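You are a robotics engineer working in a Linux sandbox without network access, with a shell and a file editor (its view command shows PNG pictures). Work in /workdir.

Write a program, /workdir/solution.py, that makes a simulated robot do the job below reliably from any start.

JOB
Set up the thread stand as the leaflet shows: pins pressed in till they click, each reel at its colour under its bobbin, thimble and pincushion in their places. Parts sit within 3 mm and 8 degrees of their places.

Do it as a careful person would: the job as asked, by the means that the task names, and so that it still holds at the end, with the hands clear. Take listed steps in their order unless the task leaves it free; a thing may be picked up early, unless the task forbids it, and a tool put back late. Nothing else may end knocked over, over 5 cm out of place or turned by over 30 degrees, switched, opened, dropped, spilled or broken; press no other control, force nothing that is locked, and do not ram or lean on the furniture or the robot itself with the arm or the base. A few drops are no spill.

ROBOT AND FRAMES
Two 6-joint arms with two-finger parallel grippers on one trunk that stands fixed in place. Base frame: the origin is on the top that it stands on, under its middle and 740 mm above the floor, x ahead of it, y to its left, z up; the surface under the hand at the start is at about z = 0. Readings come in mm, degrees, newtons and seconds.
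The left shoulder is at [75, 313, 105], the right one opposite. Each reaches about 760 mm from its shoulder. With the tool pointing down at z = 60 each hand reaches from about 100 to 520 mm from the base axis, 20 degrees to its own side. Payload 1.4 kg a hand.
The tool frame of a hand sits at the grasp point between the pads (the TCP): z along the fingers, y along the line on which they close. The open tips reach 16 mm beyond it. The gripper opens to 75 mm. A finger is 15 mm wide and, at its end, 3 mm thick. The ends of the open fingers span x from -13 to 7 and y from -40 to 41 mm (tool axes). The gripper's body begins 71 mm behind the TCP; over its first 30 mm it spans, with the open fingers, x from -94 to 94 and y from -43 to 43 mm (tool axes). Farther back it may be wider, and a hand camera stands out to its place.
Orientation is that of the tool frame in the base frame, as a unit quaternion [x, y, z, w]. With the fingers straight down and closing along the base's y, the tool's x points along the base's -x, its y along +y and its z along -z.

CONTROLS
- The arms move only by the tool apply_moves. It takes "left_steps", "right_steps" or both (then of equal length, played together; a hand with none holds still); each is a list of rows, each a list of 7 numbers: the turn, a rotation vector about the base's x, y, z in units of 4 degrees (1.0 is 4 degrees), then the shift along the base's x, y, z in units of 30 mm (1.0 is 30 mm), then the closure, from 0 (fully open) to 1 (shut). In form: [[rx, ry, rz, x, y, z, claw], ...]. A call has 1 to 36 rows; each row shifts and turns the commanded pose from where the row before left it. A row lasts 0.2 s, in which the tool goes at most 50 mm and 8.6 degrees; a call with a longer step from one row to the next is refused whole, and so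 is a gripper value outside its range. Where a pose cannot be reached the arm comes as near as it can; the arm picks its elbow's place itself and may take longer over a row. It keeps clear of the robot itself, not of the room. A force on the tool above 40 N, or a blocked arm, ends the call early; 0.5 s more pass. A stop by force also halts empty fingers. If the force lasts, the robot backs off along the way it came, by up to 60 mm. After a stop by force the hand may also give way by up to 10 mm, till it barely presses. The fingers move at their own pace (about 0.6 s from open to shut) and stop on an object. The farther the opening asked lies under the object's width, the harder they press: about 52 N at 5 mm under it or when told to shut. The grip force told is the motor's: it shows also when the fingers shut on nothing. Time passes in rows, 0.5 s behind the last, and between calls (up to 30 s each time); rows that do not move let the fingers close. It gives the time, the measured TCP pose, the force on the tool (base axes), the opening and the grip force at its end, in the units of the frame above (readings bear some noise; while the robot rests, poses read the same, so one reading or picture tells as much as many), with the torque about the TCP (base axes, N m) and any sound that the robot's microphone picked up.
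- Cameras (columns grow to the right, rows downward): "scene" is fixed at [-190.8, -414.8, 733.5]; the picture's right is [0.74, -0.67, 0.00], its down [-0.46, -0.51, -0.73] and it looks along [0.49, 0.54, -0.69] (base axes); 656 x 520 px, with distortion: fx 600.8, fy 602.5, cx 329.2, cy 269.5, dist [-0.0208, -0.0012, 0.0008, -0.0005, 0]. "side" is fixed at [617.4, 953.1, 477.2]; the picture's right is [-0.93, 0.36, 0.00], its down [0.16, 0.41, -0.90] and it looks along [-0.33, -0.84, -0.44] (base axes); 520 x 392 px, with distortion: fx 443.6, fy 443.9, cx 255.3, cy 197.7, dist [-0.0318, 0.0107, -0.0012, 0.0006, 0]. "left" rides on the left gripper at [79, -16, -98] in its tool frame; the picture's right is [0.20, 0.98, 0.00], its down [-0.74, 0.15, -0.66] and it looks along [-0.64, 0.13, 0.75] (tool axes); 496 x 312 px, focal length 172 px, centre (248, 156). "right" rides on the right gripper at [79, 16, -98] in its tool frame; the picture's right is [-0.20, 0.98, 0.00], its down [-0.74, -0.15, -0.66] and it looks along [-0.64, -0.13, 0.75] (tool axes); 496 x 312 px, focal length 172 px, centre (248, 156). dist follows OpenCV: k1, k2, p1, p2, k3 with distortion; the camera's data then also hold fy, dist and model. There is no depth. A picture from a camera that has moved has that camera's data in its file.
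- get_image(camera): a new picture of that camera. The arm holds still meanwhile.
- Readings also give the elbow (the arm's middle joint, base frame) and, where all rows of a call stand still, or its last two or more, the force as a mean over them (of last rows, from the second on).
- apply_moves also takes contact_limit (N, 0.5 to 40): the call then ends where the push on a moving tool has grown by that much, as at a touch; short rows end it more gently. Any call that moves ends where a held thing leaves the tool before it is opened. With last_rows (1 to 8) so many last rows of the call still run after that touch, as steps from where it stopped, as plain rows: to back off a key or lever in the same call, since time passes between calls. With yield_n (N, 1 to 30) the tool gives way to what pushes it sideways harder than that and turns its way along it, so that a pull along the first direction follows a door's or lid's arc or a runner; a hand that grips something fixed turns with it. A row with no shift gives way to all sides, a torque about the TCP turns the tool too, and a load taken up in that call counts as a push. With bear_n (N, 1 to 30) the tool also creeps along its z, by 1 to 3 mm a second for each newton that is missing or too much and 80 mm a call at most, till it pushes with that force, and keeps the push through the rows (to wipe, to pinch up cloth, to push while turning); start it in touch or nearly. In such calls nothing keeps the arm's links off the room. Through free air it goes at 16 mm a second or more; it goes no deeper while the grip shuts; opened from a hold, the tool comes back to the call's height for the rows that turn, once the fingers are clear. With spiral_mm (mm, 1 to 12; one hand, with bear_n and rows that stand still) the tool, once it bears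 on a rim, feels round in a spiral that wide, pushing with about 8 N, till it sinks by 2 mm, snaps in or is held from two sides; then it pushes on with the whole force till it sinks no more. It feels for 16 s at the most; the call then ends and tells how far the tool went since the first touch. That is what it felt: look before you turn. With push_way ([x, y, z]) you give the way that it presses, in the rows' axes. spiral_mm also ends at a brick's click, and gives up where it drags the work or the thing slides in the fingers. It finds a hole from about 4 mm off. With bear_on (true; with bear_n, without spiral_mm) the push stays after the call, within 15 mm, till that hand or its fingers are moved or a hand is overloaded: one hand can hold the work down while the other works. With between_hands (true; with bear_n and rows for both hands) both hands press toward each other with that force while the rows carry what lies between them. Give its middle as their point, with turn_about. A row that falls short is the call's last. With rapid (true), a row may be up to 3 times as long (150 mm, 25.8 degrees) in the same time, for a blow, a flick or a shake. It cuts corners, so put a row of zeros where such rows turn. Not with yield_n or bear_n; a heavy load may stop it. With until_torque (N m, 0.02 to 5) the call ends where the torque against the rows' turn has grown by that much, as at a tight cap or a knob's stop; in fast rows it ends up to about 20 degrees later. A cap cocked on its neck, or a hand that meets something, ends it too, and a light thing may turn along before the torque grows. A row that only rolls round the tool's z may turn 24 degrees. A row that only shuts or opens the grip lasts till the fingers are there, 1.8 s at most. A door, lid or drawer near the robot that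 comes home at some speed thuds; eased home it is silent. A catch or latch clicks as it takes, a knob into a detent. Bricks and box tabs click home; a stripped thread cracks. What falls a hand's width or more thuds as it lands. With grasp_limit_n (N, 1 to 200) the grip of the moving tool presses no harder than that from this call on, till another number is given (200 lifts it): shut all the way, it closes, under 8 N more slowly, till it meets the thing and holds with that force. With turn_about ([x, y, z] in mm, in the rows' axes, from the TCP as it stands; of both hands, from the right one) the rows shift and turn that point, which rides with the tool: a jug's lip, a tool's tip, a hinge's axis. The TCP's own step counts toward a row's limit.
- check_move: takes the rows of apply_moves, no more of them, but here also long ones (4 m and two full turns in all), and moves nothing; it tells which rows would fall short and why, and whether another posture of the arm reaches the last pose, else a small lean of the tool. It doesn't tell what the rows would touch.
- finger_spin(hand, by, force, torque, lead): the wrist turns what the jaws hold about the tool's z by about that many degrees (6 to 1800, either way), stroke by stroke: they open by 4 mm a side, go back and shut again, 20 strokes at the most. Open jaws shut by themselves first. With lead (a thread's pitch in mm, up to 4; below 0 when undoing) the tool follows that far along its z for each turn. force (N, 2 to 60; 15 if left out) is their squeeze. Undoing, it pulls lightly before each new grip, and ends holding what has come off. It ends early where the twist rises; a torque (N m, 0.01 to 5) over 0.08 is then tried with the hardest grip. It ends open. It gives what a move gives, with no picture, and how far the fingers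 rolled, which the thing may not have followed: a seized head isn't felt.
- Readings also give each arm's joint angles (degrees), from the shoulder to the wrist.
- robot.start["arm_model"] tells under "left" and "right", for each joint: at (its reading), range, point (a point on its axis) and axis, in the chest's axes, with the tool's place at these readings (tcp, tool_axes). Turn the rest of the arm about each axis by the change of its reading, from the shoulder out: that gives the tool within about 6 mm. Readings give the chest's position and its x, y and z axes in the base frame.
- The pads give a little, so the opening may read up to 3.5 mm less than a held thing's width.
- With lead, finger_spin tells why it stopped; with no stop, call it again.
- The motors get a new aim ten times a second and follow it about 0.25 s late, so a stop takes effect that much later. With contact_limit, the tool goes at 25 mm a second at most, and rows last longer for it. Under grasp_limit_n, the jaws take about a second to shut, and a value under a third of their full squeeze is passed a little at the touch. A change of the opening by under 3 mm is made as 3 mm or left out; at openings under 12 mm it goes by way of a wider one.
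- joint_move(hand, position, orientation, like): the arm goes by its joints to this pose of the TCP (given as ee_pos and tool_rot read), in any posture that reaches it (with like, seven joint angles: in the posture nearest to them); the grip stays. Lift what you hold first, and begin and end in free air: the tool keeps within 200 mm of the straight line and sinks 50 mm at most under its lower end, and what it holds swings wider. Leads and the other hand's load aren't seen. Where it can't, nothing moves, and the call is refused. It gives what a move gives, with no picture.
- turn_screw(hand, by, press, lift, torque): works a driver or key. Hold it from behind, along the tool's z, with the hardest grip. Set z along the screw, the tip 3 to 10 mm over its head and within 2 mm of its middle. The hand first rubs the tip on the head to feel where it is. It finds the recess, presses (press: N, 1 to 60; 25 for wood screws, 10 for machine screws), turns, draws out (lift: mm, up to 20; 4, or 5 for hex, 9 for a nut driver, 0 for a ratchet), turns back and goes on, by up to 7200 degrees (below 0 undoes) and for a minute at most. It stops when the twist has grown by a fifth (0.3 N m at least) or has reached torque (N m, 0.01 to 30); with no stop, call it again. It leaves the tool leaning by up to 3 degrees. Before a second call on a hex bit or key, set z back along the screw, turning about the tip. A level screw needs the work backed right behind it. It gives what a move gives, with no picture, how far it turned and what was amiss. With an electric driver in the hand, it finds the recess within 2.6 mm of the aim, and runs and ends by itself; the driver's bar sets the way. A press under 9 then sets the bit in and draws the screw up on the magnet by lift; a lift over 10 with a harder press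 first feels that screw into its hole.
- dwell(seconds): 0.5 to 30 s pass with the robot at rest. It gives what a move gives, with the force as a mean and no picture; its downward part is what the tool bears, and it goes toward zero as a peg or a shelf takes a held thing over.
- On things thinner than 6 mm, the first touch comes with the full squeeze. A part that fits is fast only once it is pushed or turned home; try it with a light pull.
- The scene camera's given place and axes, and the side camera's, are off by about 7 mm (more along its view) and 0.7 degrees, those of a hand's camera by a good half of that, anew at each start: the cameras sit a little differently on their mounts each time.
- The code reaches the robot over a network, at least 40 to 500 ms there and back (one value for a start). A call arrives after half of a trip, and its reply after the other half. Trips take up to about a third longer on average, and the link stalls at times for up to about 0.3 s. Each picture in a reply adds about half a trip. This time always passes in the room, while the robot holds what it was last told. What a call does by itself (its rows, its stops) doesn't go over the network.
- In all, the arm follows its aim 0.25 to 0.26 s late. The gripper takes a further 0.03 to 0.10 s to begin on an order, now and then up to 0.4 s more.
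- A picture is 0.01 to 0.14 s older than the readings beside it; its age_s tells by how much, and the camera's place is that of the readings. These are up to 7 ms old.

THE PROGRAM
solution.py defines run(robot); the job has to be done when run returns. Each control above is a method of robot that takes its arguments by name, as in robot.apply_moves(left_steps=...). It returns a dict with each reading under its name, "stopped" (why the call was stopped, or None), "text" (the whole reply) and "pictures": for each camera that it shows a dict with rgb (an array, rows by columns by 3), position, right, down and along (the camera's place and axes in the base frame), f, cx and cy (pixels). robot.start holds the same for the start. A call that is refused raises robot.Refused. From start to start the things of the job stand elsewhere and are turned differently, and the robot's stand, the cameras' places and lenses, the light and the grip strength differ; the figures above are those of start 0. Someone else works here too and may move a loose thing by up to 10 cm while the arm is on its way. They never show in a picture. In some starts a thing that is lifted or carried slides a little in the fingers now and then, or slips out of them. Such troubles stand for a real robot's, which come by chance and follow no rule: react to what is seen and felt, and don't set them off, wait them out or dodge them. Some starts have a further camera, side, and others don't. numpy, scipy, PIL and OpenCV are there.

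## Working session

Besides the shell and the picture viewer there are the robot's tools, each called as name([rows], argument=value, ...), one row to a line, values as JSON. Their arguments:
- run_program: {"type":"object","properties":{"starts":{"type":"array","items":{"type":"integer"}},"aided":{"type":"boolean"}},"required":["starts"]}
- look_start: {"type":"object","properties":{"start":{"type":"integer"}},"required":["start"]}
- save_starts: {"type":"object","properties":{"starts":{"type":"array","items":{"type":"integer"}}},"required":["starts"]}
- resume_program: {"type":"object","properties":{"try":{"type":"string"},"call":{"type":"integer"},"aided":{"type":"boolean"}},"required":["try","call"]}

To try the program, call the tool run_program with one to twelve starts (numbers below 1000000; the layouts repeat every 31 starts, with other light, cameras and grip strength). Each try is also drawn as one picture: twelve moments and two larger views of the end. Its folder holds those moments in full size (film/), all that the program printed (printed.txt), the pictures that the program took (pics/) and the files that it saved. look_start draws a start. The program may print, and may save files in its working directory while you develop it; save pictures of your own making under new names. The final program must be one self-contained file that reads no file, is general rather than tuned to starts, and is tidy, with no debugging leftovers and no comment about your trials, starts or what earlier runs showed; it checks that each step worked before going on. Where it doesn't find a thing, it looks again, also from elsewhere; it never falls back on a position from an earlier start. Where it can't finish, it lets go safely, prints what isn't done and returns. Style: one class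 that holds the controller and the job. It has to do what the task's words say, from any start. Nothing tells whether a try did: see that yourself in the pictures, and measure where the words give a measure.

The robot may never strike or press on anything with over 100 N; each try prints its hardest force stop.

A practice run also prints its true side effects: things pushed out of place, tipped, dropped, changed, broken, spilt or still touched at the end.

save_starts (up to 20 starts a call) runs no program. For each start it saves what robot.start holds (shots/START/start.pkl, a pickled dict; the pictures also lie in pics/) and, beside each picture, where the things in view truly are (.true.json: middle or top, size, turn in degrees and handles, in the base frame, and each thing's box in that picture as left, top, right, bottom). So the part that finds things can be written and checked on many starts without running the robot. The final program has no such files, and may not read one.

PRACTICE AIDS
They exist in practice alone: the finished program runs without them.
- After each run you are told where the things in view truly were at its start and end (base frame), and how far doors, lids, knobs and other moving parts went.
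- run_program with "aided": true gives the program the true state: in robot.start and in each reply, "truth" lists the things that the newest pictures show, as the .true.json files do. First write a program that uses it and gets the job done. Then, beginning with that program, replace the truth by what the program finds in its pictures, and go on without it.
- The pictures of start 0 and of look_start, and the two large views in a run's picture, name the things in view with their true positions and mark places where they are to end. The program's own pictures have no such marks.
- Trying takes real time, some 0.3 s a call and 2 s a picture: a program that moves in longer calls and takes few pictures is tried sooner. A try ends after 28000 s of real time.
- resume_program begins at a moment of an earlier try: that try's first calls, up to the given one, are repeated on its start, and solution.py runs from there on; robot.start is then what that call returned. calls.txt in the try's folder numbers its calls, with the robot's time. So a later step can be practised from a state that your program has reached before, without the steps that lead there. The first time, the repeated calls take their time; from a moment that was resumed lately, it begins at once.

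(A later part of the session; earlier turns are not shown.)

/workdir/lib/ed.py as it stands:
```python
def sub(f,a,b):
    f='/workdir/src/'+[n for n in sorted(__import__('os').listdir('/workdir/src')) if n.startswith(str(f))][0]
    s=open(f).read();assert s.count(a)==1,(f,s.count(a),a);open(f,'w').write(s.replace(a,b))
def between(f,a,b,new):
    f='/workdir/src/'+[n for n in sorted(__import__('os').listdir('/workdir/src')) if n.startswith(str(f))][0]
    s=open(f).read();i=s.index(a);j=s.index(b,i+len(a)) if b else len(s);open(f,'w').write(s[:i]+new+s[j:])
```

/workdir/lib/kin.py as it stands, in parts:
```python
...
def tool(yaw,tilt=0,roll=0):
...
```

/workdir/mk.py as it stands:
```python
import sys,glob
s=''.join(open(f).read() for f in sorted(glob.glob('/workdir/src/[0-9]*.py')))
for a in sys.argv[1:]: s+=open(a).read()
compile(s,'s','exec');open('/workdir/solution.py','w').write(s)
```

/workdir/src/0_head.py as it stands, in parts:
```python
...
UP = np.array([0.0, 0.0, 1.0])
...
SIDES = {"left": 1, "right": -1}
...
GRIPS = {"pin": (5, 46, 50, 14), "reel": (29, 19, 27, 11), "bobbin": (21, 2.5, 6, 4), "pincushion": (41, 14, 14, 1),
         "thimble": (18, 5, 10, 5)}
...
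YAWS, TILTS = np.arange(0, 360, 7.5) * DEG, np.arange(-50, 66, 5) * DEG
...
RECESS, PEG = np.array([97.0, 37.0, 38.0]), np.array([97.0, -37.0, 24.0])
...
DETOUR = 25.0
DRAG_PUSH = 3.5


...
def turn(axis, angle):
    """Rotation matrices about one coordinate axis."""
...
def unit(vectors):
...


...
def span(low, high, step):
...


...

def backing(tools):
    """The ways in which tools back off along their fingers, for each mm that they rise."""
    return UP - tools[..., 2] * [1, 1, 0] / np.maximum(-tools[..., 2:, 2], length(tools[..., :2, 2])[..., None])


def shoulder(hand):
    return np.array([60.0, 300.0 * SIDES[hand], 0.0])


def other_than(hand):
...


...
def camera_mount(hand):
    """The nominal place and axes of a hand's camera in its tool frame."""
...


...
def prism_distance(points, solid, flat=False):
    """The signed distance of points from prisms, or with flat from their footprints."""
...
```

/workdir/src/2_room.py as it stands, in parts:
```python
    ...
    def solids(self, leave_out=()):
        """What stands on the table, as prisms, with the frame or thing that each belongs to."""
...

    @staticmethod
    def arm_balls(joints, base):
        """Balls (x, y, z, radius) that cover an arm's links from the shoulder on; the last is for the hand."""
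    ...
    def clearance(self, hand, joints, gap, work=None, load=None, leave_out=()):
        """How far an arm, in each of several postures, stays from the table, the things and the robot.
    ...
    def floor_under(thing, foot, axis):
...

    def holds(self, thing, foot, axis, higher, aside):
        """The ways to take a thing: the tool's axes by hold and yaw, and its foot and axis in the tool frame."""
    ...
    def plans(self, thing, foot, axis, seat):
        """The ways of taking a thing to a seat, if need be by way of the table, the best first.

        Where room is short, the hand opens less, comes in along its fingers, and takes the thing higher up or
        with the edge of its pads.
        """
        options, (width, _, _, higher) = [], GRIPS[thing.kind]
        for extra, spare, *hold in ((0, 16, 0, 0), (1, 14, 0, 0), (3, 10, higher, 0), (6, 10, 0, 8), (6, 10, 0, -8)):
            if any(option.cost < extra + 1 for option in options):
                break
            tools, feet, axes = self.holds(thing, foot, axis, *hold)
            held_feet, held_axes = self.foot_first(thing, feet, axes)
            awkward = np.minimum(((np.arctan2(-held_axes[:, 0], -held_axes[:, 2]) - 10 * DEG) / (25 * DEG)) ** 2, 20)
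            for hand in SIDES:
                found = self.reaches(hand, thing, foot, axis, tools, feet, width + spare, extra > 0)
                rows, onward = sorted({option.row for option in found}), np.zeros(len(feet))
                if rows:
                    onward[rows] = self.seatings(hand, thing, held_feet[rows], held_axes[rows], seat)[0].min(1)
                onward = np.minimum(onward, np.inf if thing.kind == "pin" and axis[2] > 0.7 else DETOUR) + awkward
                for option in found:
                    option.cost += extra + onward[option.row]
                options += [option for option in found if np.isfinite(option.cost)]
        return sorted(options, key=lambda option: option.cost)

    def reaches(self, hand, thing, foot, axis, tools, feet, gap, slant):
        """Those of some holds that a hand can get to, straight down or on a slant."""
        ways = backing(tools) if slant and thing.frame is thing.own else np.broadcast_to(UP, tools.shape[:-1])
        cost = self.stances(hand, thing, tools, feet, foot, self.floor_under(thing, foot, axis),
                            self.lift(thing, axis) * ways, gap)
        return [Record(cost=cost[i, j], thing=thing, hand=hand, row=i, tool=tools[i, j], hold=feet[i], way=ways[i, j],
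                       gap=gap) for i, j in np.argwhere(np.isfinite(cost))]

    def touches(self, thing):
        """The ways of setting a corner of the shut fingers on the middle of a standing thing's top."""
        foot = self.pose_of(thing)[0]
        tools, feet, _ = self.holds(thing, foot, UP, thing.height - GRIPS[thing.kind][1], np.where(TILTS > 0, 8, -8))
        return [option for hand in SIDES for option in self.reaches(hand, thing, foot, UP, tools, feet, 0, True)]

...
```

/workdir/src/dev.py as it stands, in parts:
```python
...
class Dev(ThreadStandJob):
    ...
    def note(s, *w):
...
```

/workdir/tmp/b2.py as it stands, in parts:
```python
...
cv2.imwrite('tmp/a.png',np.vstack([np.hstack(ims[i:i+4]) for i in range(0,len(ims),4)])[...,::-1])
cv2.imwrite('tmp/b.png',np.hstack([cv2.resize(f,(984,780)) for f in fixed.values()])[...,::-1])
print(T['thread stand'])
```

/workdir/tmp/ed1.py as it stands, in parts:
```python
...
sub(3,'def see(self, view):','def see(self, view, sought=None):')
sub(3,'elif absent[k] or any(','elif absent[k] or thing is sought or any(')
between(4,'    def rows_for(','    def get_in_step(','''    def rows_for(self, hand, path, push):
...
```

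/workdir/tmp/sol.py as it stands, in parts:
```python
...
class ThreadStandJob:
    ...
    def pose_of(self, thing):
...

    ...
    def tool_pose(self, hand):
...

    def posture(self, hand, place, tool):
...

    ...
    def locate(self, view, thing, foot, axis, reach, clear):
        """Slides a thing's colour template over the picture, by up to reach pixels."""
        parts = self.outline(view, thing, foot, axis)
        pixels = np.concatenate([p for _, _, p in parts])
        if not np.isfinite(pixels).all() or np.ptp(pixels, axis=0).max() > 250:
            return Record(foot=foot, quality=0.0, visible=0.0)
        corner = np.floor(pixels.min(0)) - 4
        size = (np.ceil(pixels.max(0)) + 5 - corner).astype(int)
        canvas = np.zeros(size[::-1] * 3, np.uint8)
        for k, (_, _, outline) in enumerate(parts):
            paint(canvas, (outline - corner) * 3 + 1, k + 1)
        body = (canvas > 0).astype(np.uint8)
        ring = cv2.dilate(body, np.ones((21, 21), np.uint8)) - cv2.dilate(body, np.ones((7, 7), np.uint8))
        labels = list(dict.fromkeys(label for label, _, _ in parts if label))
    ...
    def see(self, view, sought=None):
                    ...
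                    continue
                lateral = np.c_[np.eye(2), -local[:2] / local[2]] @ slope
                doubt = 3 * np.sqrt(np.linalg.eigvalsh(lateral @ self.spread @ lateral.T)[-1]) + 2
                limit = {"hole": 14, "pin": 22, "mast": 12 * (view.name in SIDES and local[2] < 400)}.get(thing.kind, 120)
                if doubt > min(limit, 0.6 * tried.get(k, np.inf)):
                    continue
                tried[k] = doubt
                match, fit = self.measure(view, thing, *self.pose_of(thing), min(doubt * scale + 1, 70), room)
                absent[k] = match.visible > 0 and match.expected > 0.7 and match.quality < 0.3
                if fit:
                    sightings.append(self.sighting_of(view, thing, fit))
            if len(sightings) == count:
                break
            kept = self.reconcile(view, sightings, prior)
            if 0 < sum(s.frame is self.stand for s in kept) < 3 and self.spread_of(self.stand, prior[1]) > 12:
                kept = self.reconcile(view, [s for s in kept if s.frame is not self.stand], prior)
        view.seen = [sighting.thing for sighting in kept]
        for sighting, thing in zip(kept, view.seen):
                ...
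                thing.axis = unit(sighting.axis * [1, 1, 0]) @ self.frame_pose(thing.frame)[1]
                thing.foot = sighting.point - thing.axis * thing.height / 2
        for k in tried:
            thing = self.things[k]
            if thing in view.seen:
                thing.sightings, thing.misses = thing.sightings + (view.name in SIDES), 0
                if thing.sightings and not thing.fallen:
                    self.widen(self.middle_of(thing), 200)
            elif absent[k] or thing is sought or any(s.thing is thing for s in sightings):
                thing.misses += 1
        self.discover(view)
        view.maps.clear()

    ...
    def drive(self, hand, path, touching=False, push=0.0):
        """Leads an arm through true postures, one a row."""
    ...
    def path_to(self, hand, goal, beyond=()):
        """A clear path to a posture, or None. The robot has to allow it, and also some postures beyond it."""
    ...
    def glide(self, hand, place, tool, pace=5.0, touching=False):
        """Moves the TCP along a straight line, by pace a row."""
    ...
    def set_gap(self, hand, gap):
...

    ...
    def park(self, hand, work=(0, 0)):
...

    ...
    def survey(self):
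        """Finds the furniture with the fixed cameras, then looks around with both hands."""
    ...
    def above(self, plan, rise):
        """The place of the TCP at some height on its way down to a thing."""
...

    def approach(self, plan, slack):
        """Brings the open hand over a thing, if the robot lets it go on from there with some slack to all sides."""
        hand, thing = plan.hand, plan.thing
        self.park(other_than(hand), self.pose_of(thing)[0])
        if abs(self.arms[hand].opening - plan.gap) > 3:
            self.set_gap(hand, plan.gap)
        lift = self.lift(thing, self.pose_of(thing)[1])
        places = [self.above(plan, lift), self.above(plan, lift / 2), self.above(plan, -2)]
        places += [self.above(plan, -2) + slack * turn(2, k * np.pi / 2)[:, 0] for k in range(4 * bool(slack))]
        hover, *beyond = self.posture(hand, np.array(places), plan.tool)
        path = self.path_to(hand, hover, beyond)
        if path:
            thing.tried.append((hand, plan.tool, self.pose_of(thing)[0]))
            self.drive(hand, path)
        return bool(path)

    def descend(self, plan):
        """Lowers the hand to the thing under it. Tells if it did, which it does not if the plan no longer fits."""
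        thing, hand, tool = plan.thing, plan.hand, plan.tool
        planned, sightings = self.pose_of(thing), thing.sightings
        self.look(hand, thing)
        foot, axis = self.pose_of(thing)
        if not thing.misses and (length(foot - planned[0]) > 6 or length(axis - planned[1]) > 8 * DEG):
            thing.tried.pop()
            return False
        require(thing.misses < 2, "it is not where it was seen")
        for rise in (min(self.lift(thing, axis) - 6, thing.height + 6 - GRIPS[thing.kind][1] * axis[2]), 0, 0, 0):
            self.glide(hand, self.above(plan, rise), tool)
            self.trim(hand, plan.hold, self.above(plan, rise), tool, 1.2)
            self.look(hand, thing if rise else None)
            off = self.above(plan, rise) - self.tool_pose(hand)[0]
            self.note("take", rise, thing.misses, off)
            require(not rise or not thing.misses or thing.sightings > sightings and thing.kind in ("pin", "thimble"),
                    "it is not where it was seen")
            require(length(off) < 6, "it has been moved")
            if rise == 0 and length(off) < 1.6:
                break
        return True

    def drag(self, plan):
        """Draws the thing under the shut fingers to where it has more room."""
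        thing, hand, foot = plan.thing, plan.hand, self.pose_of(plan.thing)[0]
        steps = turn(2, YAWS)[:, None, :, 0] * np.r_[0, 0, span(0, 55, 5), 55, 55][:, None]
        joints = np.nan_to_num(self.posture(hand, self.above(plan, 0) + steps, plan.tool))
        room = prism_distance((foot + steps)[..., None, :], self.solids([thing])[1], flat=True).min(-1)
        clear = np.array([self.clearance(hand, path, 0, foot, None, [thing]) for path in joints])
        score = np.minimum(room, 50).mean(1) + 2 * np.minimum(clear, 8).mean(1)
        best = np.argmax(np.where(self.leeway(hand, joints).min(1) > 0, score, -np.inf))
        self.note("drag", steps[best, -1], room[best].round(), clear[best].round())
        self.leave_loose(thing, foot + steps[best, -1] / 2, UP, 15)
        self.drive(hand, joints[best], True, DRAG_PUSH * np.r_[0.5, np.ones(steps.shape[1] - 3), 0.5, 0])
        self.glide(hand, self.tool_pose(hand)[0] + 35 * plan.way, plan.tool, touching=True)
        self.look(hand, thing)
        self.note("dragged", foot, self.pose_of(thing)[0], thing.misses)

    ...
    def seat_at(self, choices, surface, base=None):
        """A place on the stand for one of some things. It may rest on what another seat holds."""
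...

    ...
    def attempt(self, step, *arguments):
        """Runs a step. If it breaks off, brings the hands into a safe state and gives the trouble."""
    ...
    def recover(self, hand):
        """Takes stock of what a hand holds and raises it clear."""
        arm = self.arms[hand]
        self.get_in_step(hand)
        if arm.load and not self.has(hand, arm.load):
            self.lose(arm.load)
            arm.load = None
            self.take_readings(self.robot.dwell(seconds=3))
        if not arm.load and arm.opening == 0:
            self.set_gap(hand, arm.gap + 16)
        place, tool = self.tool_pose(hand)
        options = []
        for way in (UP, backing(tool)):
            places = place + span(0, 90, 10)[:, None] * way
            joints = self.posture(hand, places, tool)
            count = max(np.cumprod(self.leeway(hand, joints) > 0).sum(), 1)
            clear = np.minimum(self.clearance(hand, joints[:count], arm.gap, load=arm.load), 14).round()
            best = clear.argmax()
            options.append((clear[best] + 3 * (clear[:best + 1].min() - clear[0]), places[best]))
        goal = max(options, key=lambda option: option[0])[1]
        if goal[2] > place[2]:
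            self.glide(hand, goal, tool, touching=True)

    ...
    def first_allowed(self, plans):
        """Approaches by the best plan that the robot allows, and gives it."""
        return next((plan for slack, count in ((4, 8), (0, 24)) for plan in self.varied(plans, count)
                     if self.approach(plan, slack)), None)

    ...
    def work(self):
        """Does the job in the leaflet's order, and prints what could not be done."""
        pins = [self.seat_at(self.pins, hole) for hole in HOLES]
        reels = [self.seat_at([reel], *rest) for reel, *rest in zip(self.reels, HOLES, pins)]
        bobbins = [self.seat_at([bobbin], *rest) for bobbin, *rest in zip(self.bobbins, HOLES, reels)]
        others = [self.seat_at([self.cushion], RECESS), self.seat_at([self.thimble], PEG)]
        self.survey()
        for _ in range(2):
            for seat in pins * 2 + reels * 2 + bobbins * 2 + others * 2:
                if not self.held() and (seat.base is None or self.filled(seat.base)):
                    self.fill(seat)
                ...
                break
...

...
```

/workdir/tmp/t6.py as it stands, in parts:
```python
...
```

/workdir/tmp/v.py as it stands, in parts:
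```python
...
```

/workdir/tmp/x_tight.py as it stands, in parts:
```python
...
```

View /workdir/tmp/a.png

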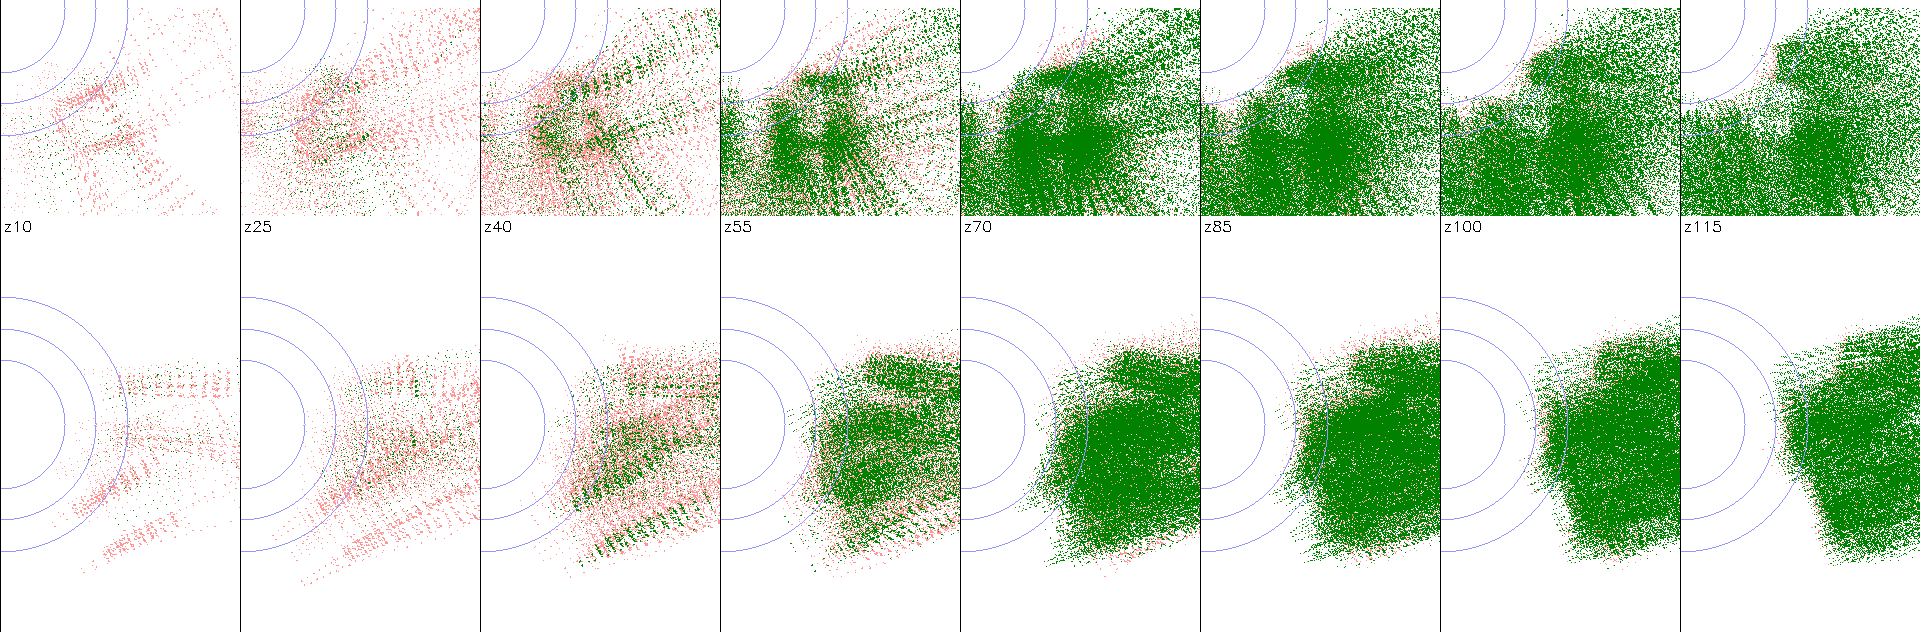

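```bash
cd /workdir && cp -r src src_bak5 && cat > tmp/e1.py <<'EOF'
from ed import *
between(0,'def backing(tools):','def shoulder(','''def backing(tools, run):
    """The ways in which tools back off to the side that they lean to, by some run for each mm that they rise."""
    return UP - run * unit(np.round(tools[..., 2] * [1, 1, 0], 3))


''')
sub(0,'DRAG_PUSH = 3.5\n','')
sub(2,'''        for extra, spare, *hold in ((0, 16, 0, 0), (1, 14, 0, 0), (3, 10, higher, 0), (6, 10, 0, 8), (6, 10, 0, -8)):
''','''        for extra, spare, run, *hold in ((0, 16, 0, 0, 0), (1, 14, 0.6, 0, 0), (2, 12, 1.5, 0, 0),
                                         (3, 10, 1.2, higher, 0), (6, 10, 1.5, 0, 8), (6, 10, 1.5, 0, -8)):
''')
sub(2,'width + spare, extra > 0)','width + spare, run)')
sub(2,'''    def reaches(self, hand, thing, foot, axis, tools, feet, gap, slant):
        """Those of some holds that a hand can get to, straight down or on a slant."""
        ways = backing(tools) if slant and thing.frame is thing.own else np.broadcast_to(UP, tools.shape[:-1])
''','''    def reaches(self, hand, thing, foot, axis, tools, feet, gap, run):
        """Those of some holds that a hand can get to, on a slant with some run unless the thing is in a socket."""
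        ways = backing(tools, run * (thing.frame is thing.own))
''')
sub(2,'tools, feet, 0, True)]','tools, feet, 0, 1.2)]')
sub(6,'for way in (UP, backing(tool)):','for way in (backing(tool, run) for run in (0, 0.6, 1.5)):')
sub(6,'places = place + span(0, 90, 10)[:, None] * way','places = place + span(0, 90, 10)[:, None] * unit(way)')
sub(5,'''        hand, thing = plan.hand, plan.thing
        self.park(other_than(hand), self.pose_of(thing)[0])
        if abs(self.arms[hand].opening - plan.gap) > 3:
            self.set_gap(hand, plan.gap)
        lift = self.lift(thing, self.pose_of(thing)[1])
        places = [self.above(plan, lift), self.above(plan, lift / 2), self.above(plan, -2)]
        places += [self.above(plan, -2) + slack * turn(2, k * np.pi / 2)[:, 0] for k in range(4 * bool(slack))]
        hover, *beyond = self.posture(hand, np.array(places), plan.tool)
        path = self.path_to(hand, hover, beyond)
        if path:
            thing.tried.append((hand, plan.tool, self.pose_of(thing)[0]))
''','''        hand, thing = plan.hand, plan.thing
        foot, axis = self.pose_of(thing)
        places = [self.above(plan, share * self.lift(thing, axis)) for share in (1, 0.7, 0.45, 0.2)]
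        places += [self.above(plan, 0) + slack * np.r_[aside, -0.4] for aside in ((1, 0), (0, 1), (-1, 0), (0, -1))]
        postures = self.posture(hand, np.array(places), plan.tool)
        work = np.r_[foot[:2], self.floor_under(thing, foot, axis)]
        if not self.clearance(hand, postures[:4], plan.gap, work, None, [thing]).min() > 1:
            return False
        self.park(other_than(hand), foot)
        if abs(self.arms[hand].opening - plan.gap) > 3:
            self.set_gap(hand, plan.gap)
        path = self.path_to(hand, postures[0], postures[1:])
        if path:
            thing.tried.append((hand, plan.tool, foot))
''')
sub(5,'''        for rise in (min(self.lift(thing, axis) - 6, thing.height + 6 - GRIPS[thing.kind][1] * axis[2]), 0, 0, 0):
''','''        high = min(self.lift(thing, axis) - 6, thing.height + 6 - GRIPS[thing.kind][1] * axis[2])
        for rise in (high, 0, 0, 0) if plan.gap else (high, 6):
''')
sub(5,'''        steps = turn(2, YAWS)[:, None, :, 0] * np.r_[0, 0, span(0, 55, 5), 55, 55][:, None]
        joints = np.nan_to_num(self.posture(hand, self.above(plan, 0) + steps, plan.tool))
''','''        steps = turn(2, YAWS)[:, None, :, 0] * np.r_[0, 0, span(0, 55, 5)][:, None]
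        joints = np.nan_to_num(self.posture(hand, self.above(plan, 0) - 1.5 * UP + steps, plan.tool))
''')
sub(5,'''        self.drive(hand, joints[best], True, DRAG_PUSH * np.r_[0.5, np.ones(steps.shape[1] - 3), 0.5, 0])
        self.glide(hand, self.tool_pose(hand)[0] + 35 * plan.way, plan.tool, touching=True)
''','''        self.drive(hand, joints[best], True)
        self.note("pulled", self.tool_pose(hand)[0] + plan.tool @ plan.hold - foot, self.reply[f"{hand}_ft_force"])
        self.glide(hand, self.tool_pose(hand)[0] + 35 * UP, plan.tool, touching=True)
''')
sub(6,'((4, 8), (0, 24))','((5, 12), (1.5, 30))')
EOF
PYTHONPATH=lib python tmp/e1.py && cat > tmp/x_drag.py <<'EOF'
def main(s):
    s.survey()
    n=0
    for t in s.bobbins:
        if t.frame.known and n<4:
            for k in range(1):
                def f():
                    P=s.touches(t)
                    if n%2: P=[p for p in P if p.tool[2,0]>0.3] or P
                    plan=s.first_allowed(P)
                    s.note('touch',t.name,plan.hand,plan.tool[2],plan.hold)
                    p0=s.pose_of(t)[0]
                    if s.descend(plan): s.drag(plan)
                    print(t.name,p0.round(),'->',s.pose_of(t)[0].round(),t.misses)
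                s.attempt(f);n+=1
Dev.main=main
EOF
python mk.py src/dev.py tmp/x_drag.py
```

```text
(no output)
```

run_program(starts=[0])

```text
start 0: the program ran to its end; ended at 316 s after 143 calls; force stops 0; side effects: none; picture: runs/023_start0/film.png
truly, at the start (base frame, mm): thread stand middle [313.0, 216.0, 24.0], turned 174.0 degrees; red cotton reel middle [500.0, 475.0, 21.0], turned 40.0 degrees; red wound bobbin middle [24.0, -76.0, 6.0], turned -153.0 degrees; yellow cotton reel middle [248.0, 429.0, 21.0], turned 73.0 degrees; yellow wound bobbin middle [266.0, -85.0, 6.0], turned -110.0 degrees; green cotton reel middle [377.0, 500.0, 21.0], turned 87.0 degrees; green wound bobbin middle [225.0, 85.0, 6.0], turned -89.0 degrees; blue cotton reel middle [322.0, 370.0, 21.0], turned 65.0 degrees; blue wound bobbin middle [242.0, -42.0, 6.0], turned -119.0 degrees; purple cotton reel middle [411.0, 427.0, 21.0], turned 94.0 degrees; purple wound bobbin middle [88.0, 87.0, 6.0], turned 45.0 degrees; pink cotton reel middle [345.0, 582.0, 21.0], turned -160.0 degrees; pink wound bobbin middle [311.0, 87.0, 6.0], turned -68.0 degrees; steel thimble middle [145.0, 373.0, 11.0], turned -79.0 degrees; red pincushion middle [249.0, 493.0, 19.0], turned -66.0 degrees; brass reel pin middle [415.0, 26.0, 48.0], turned -106.0 degrees
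truly, at the end (base frame, mm): thread stand middle [313.0, 216.0, 24.0], turned 174.0 degrees; red cotton reel middle [500.0, 475.0, 21.0], turned 40.0 degrees; red wound bobbin middle [24.0, -76.0, 6.0], turned -153.0 degrees; yellow cotton reel middle [248.0, 429.0, 21.0], turned 73.0 degrees; yellow wound bobbin middle [270.0, -92.0, 6.0], turned -111.0 degrees; green cotton reel middle [377.0, 500.0, 21.0], turned 87.0 degrees; green wound bobbin middle [178.0, 105.0, 6.0], turned -89.0 degrees; blue cotton reel middle [322.0, 370.0, 21.0], turned 65.0 degrees; blue wound bobbin middle [243.0, -43.0, 6.0], turned -119.0 degrees; purple cotton reel middle [411.0, 427.0, 21.0], turned 94.0 degrees; purple wound bobbin middle [88.0, 87.0, 6.0], turned 45.0 degrees; pink cotton reel middle [345.0, 582.0, 21.0], turned -160.0 degrees; pink wound bobbin middle [311.0, 87.0, 6.0], turned -68.0 degrees; steel thimble middle [145.0, 373.0, 11.0], turned -79.0 degrees; red pincushion middle [249.0, 493.0, 19.0], turned -66.0 degrees; brass reel pin middle [415.0, 26.0, 48.0], turned -106.0 degrees
yellow bobbin [266. -87.   0.] -> [ 281. -110.    0.] 1
green bobbin [225.  85.   0.] -> [179. 106.   0.] 0
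blue bobbin [243. -43.   0.] -> [243. -42.   0.] 0
```

```bash
cd /workdir && cut -c1-190 runs/023_start0/notes.txt | grep -v barred | head -40
```

```text
#85 touch red bobbin left [-0.09  0.   -1.  ] [ 5.5   0.   28.18]
#91 take 15.50 2 [0.58 0.59 0.49]
#91 TROUBLE it is not where it was seen None 
#100 touch yellow bobbin right [ 0.34  0.   -0.94] [-16.06   0.    27.66]
#104 take 15.50 0 [0.15 1.17 1.47]
#106 take 6 0 [-0.15  0.14  0.62]
#106 drag [ 27.5  -47.63   0.  ] [39. 39. 39. 44. 49. 54. 59. 64. 69. 74. 79. 84. 83. 83.] [11. 11. 11. 11. 10. 11. 11. 11. 11. 11. 11. 10. 11. 10.]
#107 pulled [ 26.99 -47.23  -0.93] [1.0, 1.2, -0.8]
#109 dragged [266.89 -86.47   0.  ] [ 280.64 -110.29    0.  ] 1
#116 touch green bobbin left [ 0.09  0.   -1.  ] [-11.5    0.    28.18]
#121 take 15.50 0 [ 0.85 -1.02  0.12]
#123 take 6 0 [ 0.51 -0.57  0.39]
#123 drag [-50.81  21.05   0.  ] [69. 69. 69. 67. 66. 65. 63. 62. 61. 59. 58. 57. 55. 54.] [11. 11. 11. 11. 11. 10. 11. 10. 11. 11. 10. 10. 11. 11.]
#124 pulled [-47.11  18.48   2.15] [1.2, -1.7, 2.1]
#126 dragged [225.03  85.38   0.  ] [178.93 105.86   0.  ] 0
#132 touch blue bobbin right [ 0.34  0.   -0.94] [-16.06   0.    27.66]
#137 take 15.50 0 [-1.14  1.49  1.86]
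#140 take 6 0 [ 0.1  -0.28  0.03]
#140 drag [27.5  47.63  0.  ] [48. 48. 48. 50. 53. 57. 60. 64. 67. 71. 75. 79. 84. 82.] [10. 10. 10. 11. 10. 10. 10. 11. 10. 10. 10. 11. 11. 10.]
#141 pulled [27.72 47.81 -0.46] [-1.1, -1.9, 0.8]
#143 dragged [242.25 -41.5    0.  ] [243.44 -42.02   0.  ] 0
#143 real 148.45 cpu 30.09 MB 210
```

```bash
cd /workdir && cat > tmp/e2.py <<'EOF'
from ed import *
between(2,'        tools, feet, _ = self.holds(thing, foot, UP, thing.height','    @staticmethod\n    def varied','''        tools, feet, _ = self.holds(thing, foot, UP, thing.height - GRIPS[thing.kind][1], -8)
        return [option for hand in SIDES
                for option in self.reaches(hand, thing, foot, UP, tools[TILTS < 0], feet[TILTS < 0], 0, 1.2)]

''')
between(5,'        thing, hand, foot = plan.thing, plan.hand, self.pose_of(plan.thing)[0]','        room = prism_distance((foot','''        thing, hand, foot = plan.thing, plan.hand, self.pose_of(plan.thing)[0]
        for depth in span(0, 6, 1.5):
            place = self.above(plan, 0) - depth * UP
            self.glide(hand, place, plan.tool, 2, True)
            if self.tool_pose(hand)[0][2] > place[2] + 2:
                break
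        steps = turn(2, YAWS)[:, None, :, 0] * span(0, 55, 5)[:, None]
        joints = np.nan_to_num(self.posture(hand, place + steps, plan.tool))
''')
sub(5,'self.note("drag", steps','self.note("drag", depth, steps')
EOF
PYTHONPATH=lib python tmp/e2.py && RAW=1 python tmp/v.py 022_87 97,100,118,122,143,147 150,40,350,220 3.2; grep -n "get_image" runs/022_start87/calls.txt | sed -n 28,50p | cut -c1-60 | tr '\n' ';'
```

```text
100:100 194.4 s get_image;108:108 219.7 s get_image;111:111 224.8 s get_image;118:118 256.3 s get_image;122:122 260.6 s get_image;130:130 285.8 s get_image;133:133 291.1 s get_image;143:143 323.5 s get_image;147:147 328.1 s get_image;155:155 354.3 s get_image;158:158 359.4 s get_image;170:170 392.1 s get_image;173:173 395.4 s get_image;182:182 408.5 s get_image;188:188 431.3 s get_image;191:191 436.4 s get_image;204:204 470.4 s get_image;209:209 475.8 s get_image;
```

View /workdir/tmp/a.png

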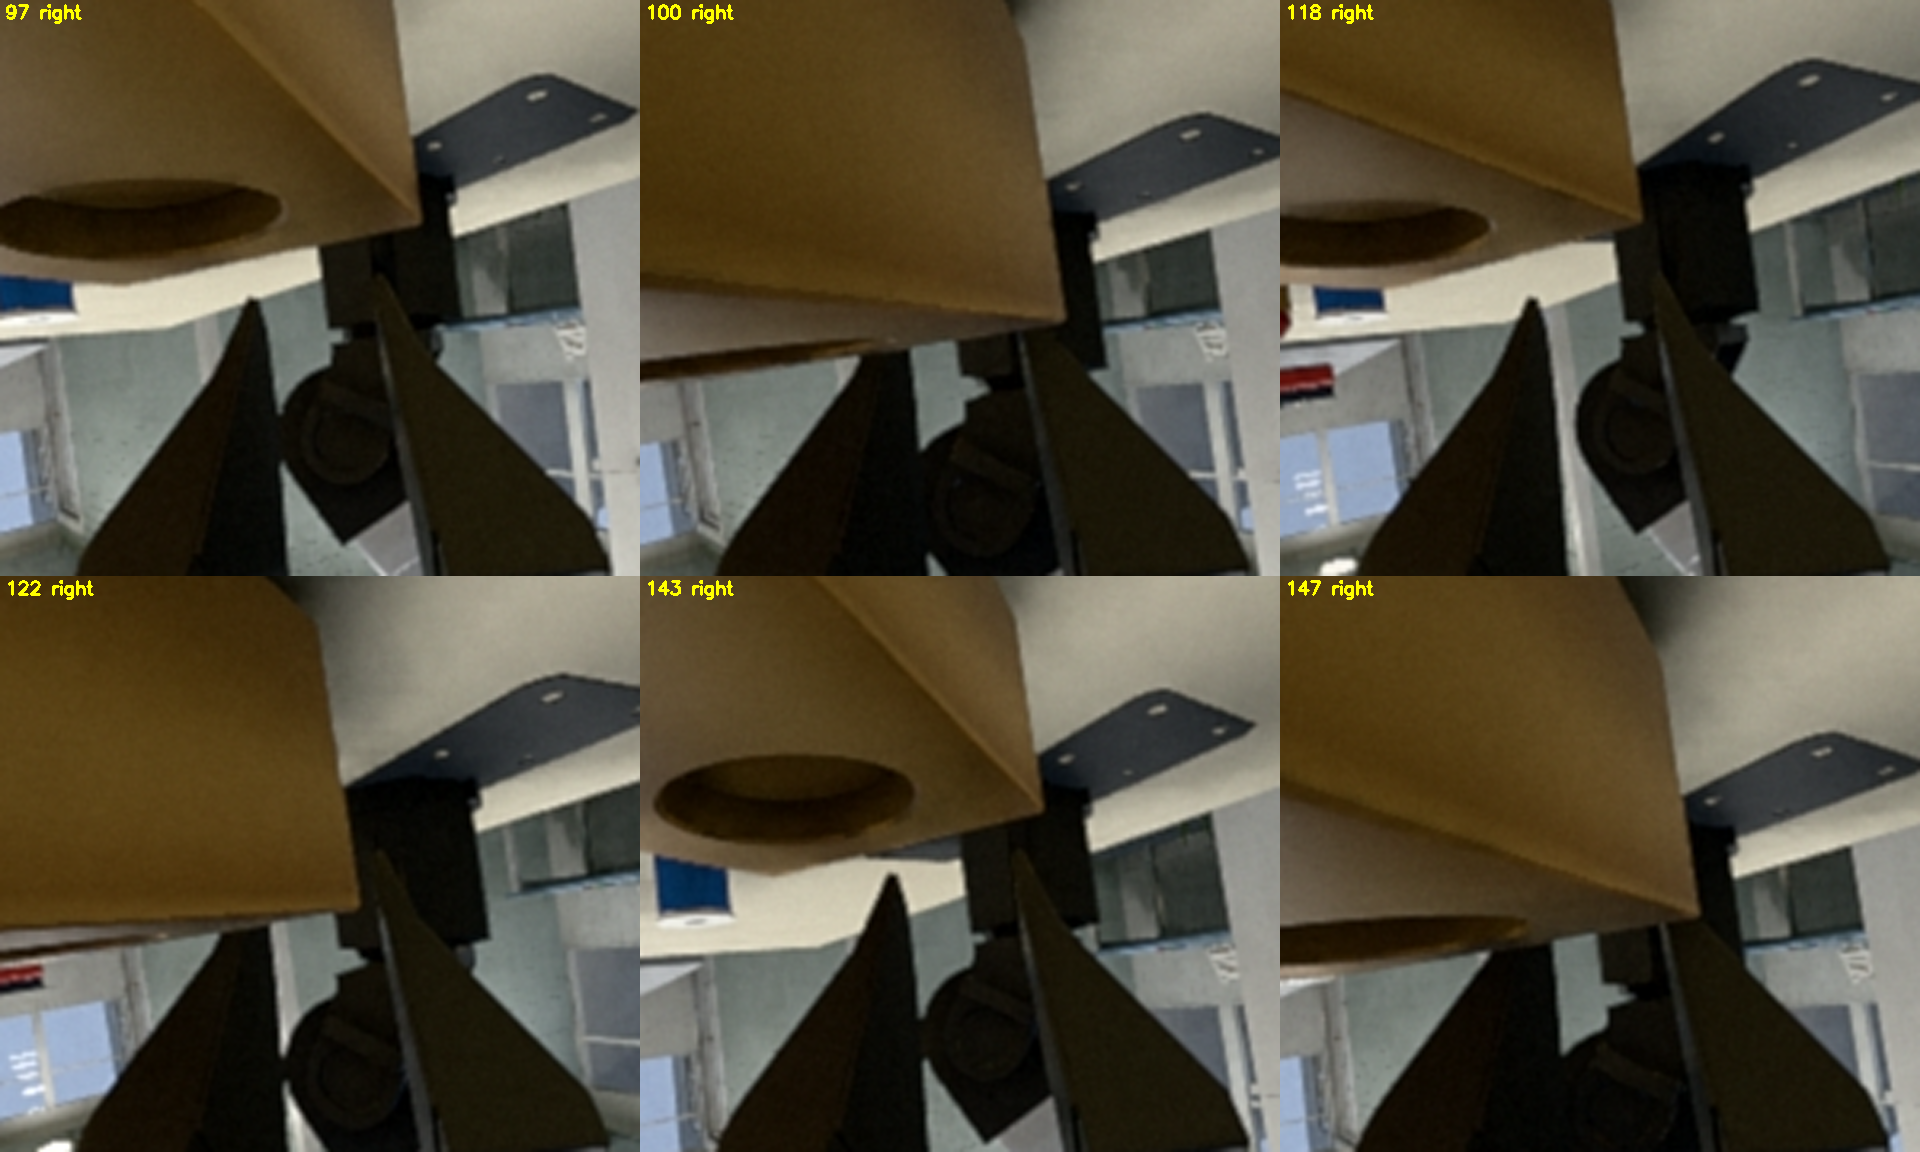

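```bash
cd /workdir && cat tmp/t5.py | head -30; python - <<'EOF'
import cv2,numpy as np
ims=[]
for s in (25,20,17,9):
    im=cv2.imread(f'shots/{s}/pics/000_scene.png');cv2.putText(im,str(s),(5,20),0,.7,(0,255,255),2);ims.append(im)
H=max(i.shape[0] for i in ims);W=max(i.shape[1] for i in ims)
ims=[np.pad(i,((0,H-i.shape[0]),(0,W-i.shape[1]),(0,0))) for i in ims]
cv2.imwrite('tmp/b.png',np.r_[np.concatenate(ims[:2],1),np.concatenate(ims[2:],1)])
EOF
python tmp/t6.py 20:thimble 25:thimble '17:green bobbin' '9:green bobbin' 2>&1 | cut -c1-150 | awk '/touches/{t=1} /^[0-9]/{t=0} !t'
```

```text
import sys;sys.path[:0]=['/workdir/lib']
from dev import *
def load(i):
    old=pickle.load(open(f'/workdir/tmp/world{i}.pkl','rb'));s=pickle.load(open(f'/workdir/shots/{i}/start.pkl','rb'))
    J=ThreadStandJob(Record(start=s));T={t['name']:t for t in truth(i)}
    for k in ('stand','holder','leaflet'): J.set_frame(getattr(J,k),old['state'][old[k].slot],[1,1,.01]);J.widen(J.frame_pose(getattr(J,k))[0],200)
    for t,o in zip(J.parts[6:],old['parts'][6:]):
        if tname(t) in T: J.set_frame(t.own,[*T[tname(t)]['centre'][:2],0],[1,1,.01])
        elif o.own.known: J.set_frame(t.own,old['state'][o.own.slot],[1,1,.01])
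    for t in J.things:
        if t.frame.known: J.widen(J.middle_of(t),200)
    return J
if __name__=='__main__':
  for i in map(int,sys.argv[1:]):
    J=load(i);out='%d %d '%tuple(J.parking(h)[0]/DEG for h in SIDES);t0=time.time()
    jobs=[(t,J.seat_at([t],h)) for T in (J.pins,J.reels,J.bobbins) for t,h in zip(T,HOLES)]+[(J.cushion,J.seat_at([J.cushion],RECESS)),(J.thimble,J.seat_at([J.thimble],PEG))]
    for n,(t,seat) in enumerate(jobs):
        if n%6==0: out+=' |'
        if not t.frame.known: out+=' ?'
        else:
            P=J.plans(t,*J.pose_of(t),seat);p=P and P[0]
            out+=' X' if not P else ' .' if p.cost<2 else ' %s%d%s:%d(%d)'%(p.hand[0],round(np.degrees(np.arctan2(-p.tool[2,0],-p.tool[2,2]))),'s'*bool(p.way[0]),p.cost,len(P))
        t.frame,t.foot,t.done=J.stand,seat.point,True
    print(i,out,'%d'%(time.time()-t0),flush=True)
20:thimble [121. 365.   0.] 250 8
  7.1 left tilt -14 yaw 75 [-8.3  0.  22.4] 34 [ 61. -12.  55. -28.  -4.  14.] [3.96]
  7.2 left tilt -29 yaw -22 [-13.5   0.   21.5] 32 [  6.  -3.  55. -26.  14. -26.] [5.46]
  9.2 left tilt -14 yaw 97 [-9.6  0.  27.3] 28 [ 72. -16.  56. -26.  -6.  25.] [4.48]
  8.8 left tilt -29 yaw 67 [-13.5   0.   21.5] 34 [ 59.   6.  47. -23.  -4.   7.] [3.95]
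  7.5 left tilt -5 yaw 75 [-4.7  0.  21.7] 34 [ 58. -25.  59. -30.  -1.  17.] [3.48]
  10.1 left tilt -35 yaw 82 [-15.    0.   20.7] 34 [ 69.  10.  46. -22.  -8.  11.] [3.68]
25:thimble [127. 255.   0.] 15 6
  9.2 right tilt 45 yaw 127 [14.6  0.  22.6] 28 [ 76.  46. -21. -58.  34.  42.] [5.45]
  9.4 right tilt 45 yaw 127 [11.  0. 19.] 34 [ 76.  47. -20. -59.  34.  42.] [3.67]
  16.0 left tilt -35 yaw -105 [-17.9   0.   24.8] 28 [-80.   1.  54. -23.  14. -21.] [2.52]
  10.4 right tilt 45 yaw 127 [11.  0. 19.] 32 [ 76.  47. -20. -59.  34.  42.] [3.67]
  15.0 right tilt 40 yaw 135 [ 5.6  0.  23.7] 28 [ 76.  53. -34. -42.  33.  52.] [3.65]
  14.3 right tilt 45 yaw 119 [11.  0. 19.] 34 [ 77.  44. -14. -66.  29.  34.] [1.61]
17:green bobbin [ 108. -365.    0.] 0 4
9:green bobbin [ 111. -232.    0.] 138 7
  8.5 right tilt -14 yaw 0 [-0.2  0.  22. ] 31 [ 26. -15.  57. -29.   6. -25.] [7.51]
  9.0 right tilt -5 yaw 22 [-4.5  0.  19.3] 35 [ 42. -26.  61. -30.   2. -19.] [3.28]
  11.5 right tilt -29 yaw 0 [-12.3   0.   19.3] 37 [ 22.   1.  53. -26.  11. -19.] [2.99]
  8.9 right tilt -10 yaw 7 [ 1.7  0.  21.1] 31 [ 32. -20.  58. -30.   4. -24.] [6.6]
  12.6 right tilt -25 yaw -14 [-4.3  0.  22.8] 31 [ 13.  -7.  56. -27.  12. -26.] [5.13]
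  14.4 right tilt -29 yaw 22 [-14.3   0.   22.8] 31 [ 35.   4.  49. -23.   6. -11.] [3.03]
```

View /workdir/tmp/b.png

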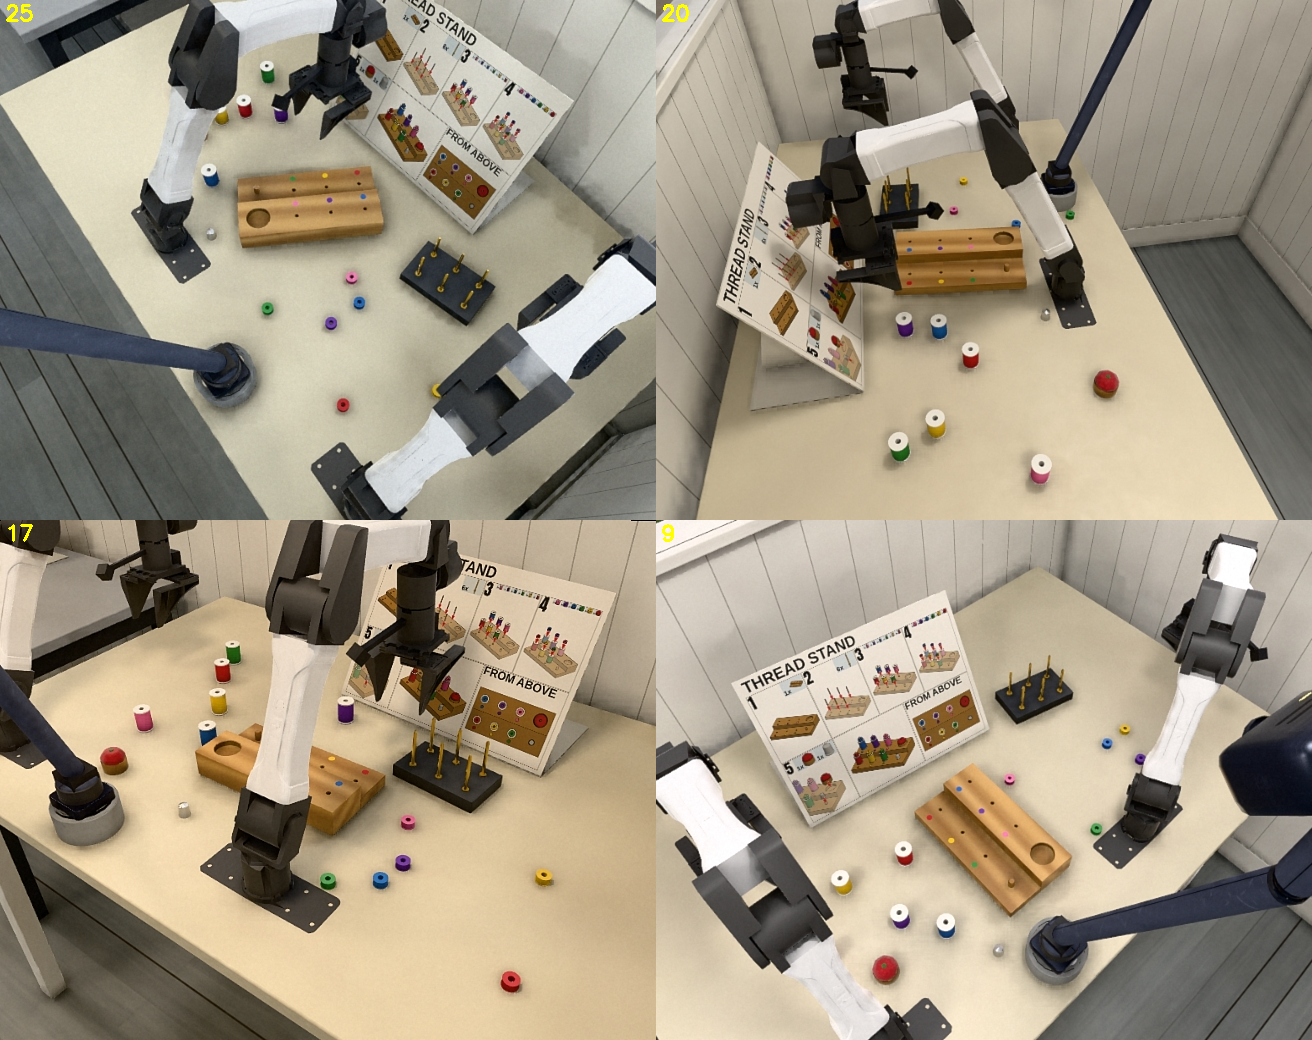

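```bash
cd /workdir && cat > tmp/e3.py <<'EOF'
from ed import *
sub(2,'''                            self.lift(thing, axis) * ways, gap)
        return [Record''','''                            self.lift(thing, axis) * ways, gap)
        good = np.isfinite(cost)
        eyes = foot + (tools @ (camera_mount(hand)[0] - feet)[:, None, :, None])[good][..., 0]
        sights = np.linspace(foot + axis * thing.height * 0.7, eyes, 12)[1:, :, None]
        cost[good] += 4 * (prism_distance(sights, self.solids([thing])[1]) < 0).any((0, 2))
        return [Record''')
sub(2,'for i, j in np.argwhere(np.isfinite(cost))]','for i, j in np.argwhere(good)]')
sub(3,'''                absent[k] = match.visible > 0 and match.expected > 0.7 and match.quality < 0.3
''','''                absent[k] = match.expected > 0.36 if thing is sought else match.expected > 0.7 and match.quality < 0.3
''')
sub(3,'elif absent[k] or thing is sought or any(','elif absent[k] or any(')
sub(3,'return Record(foot=foot, quality=0.0, visible=0.0)','return Record(foot=foot, quality=0.0, visible=0.0, expected=0.0)')
sub(6,'[self.seat_at([self.cushion], RECESS), self.seat_at([self.thimble], PEG)]','[self.seat_at([self.thimble], PEG), self.seat_at([self.cushion], RECESS)]')
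EOF
PYTHONPATH=lib python tmp/e3.py && python mk.py src/dev.py tmp/x_tight.py && python tmp/t6.py 25:thimble | cut -c1-150 | head -8
```

```text
25:thimble [127. 255.   0.] 15 6
  13.2 right tilt 45 yaw 127 [14.6  0.  22.6] 28 [ 76.  46. -21. -58.  34.  42.] [5.45]
  16.0 left tilt -35 yaw -105 [-17.9   0.   24.8] 28 [-80.   1.  54. -23.  14. -21.] [2.52]
  14.3 right tilt 45 yaw 119 [11.  0. 19.] 34 [ 77.  44. -14. -66.  29.  34.] [1.61]
  13.4 right tilt 45 yaw 127 [11.  0. 19.] 34 [ 76.  47. -20. -59.  34.  42.] [3.67]
  19.0 right tilt 40 yaw 135 [ 5.6  0.  23.7] 28 [ 76.  53. -34. -42.  33.  52.] [3.65]
  15.2 right tilt 45 yaw 119 [11.  0. 19.] 32 [ 77.  44. -14. -66.  29.  34.] [1.61]
touches 4
```

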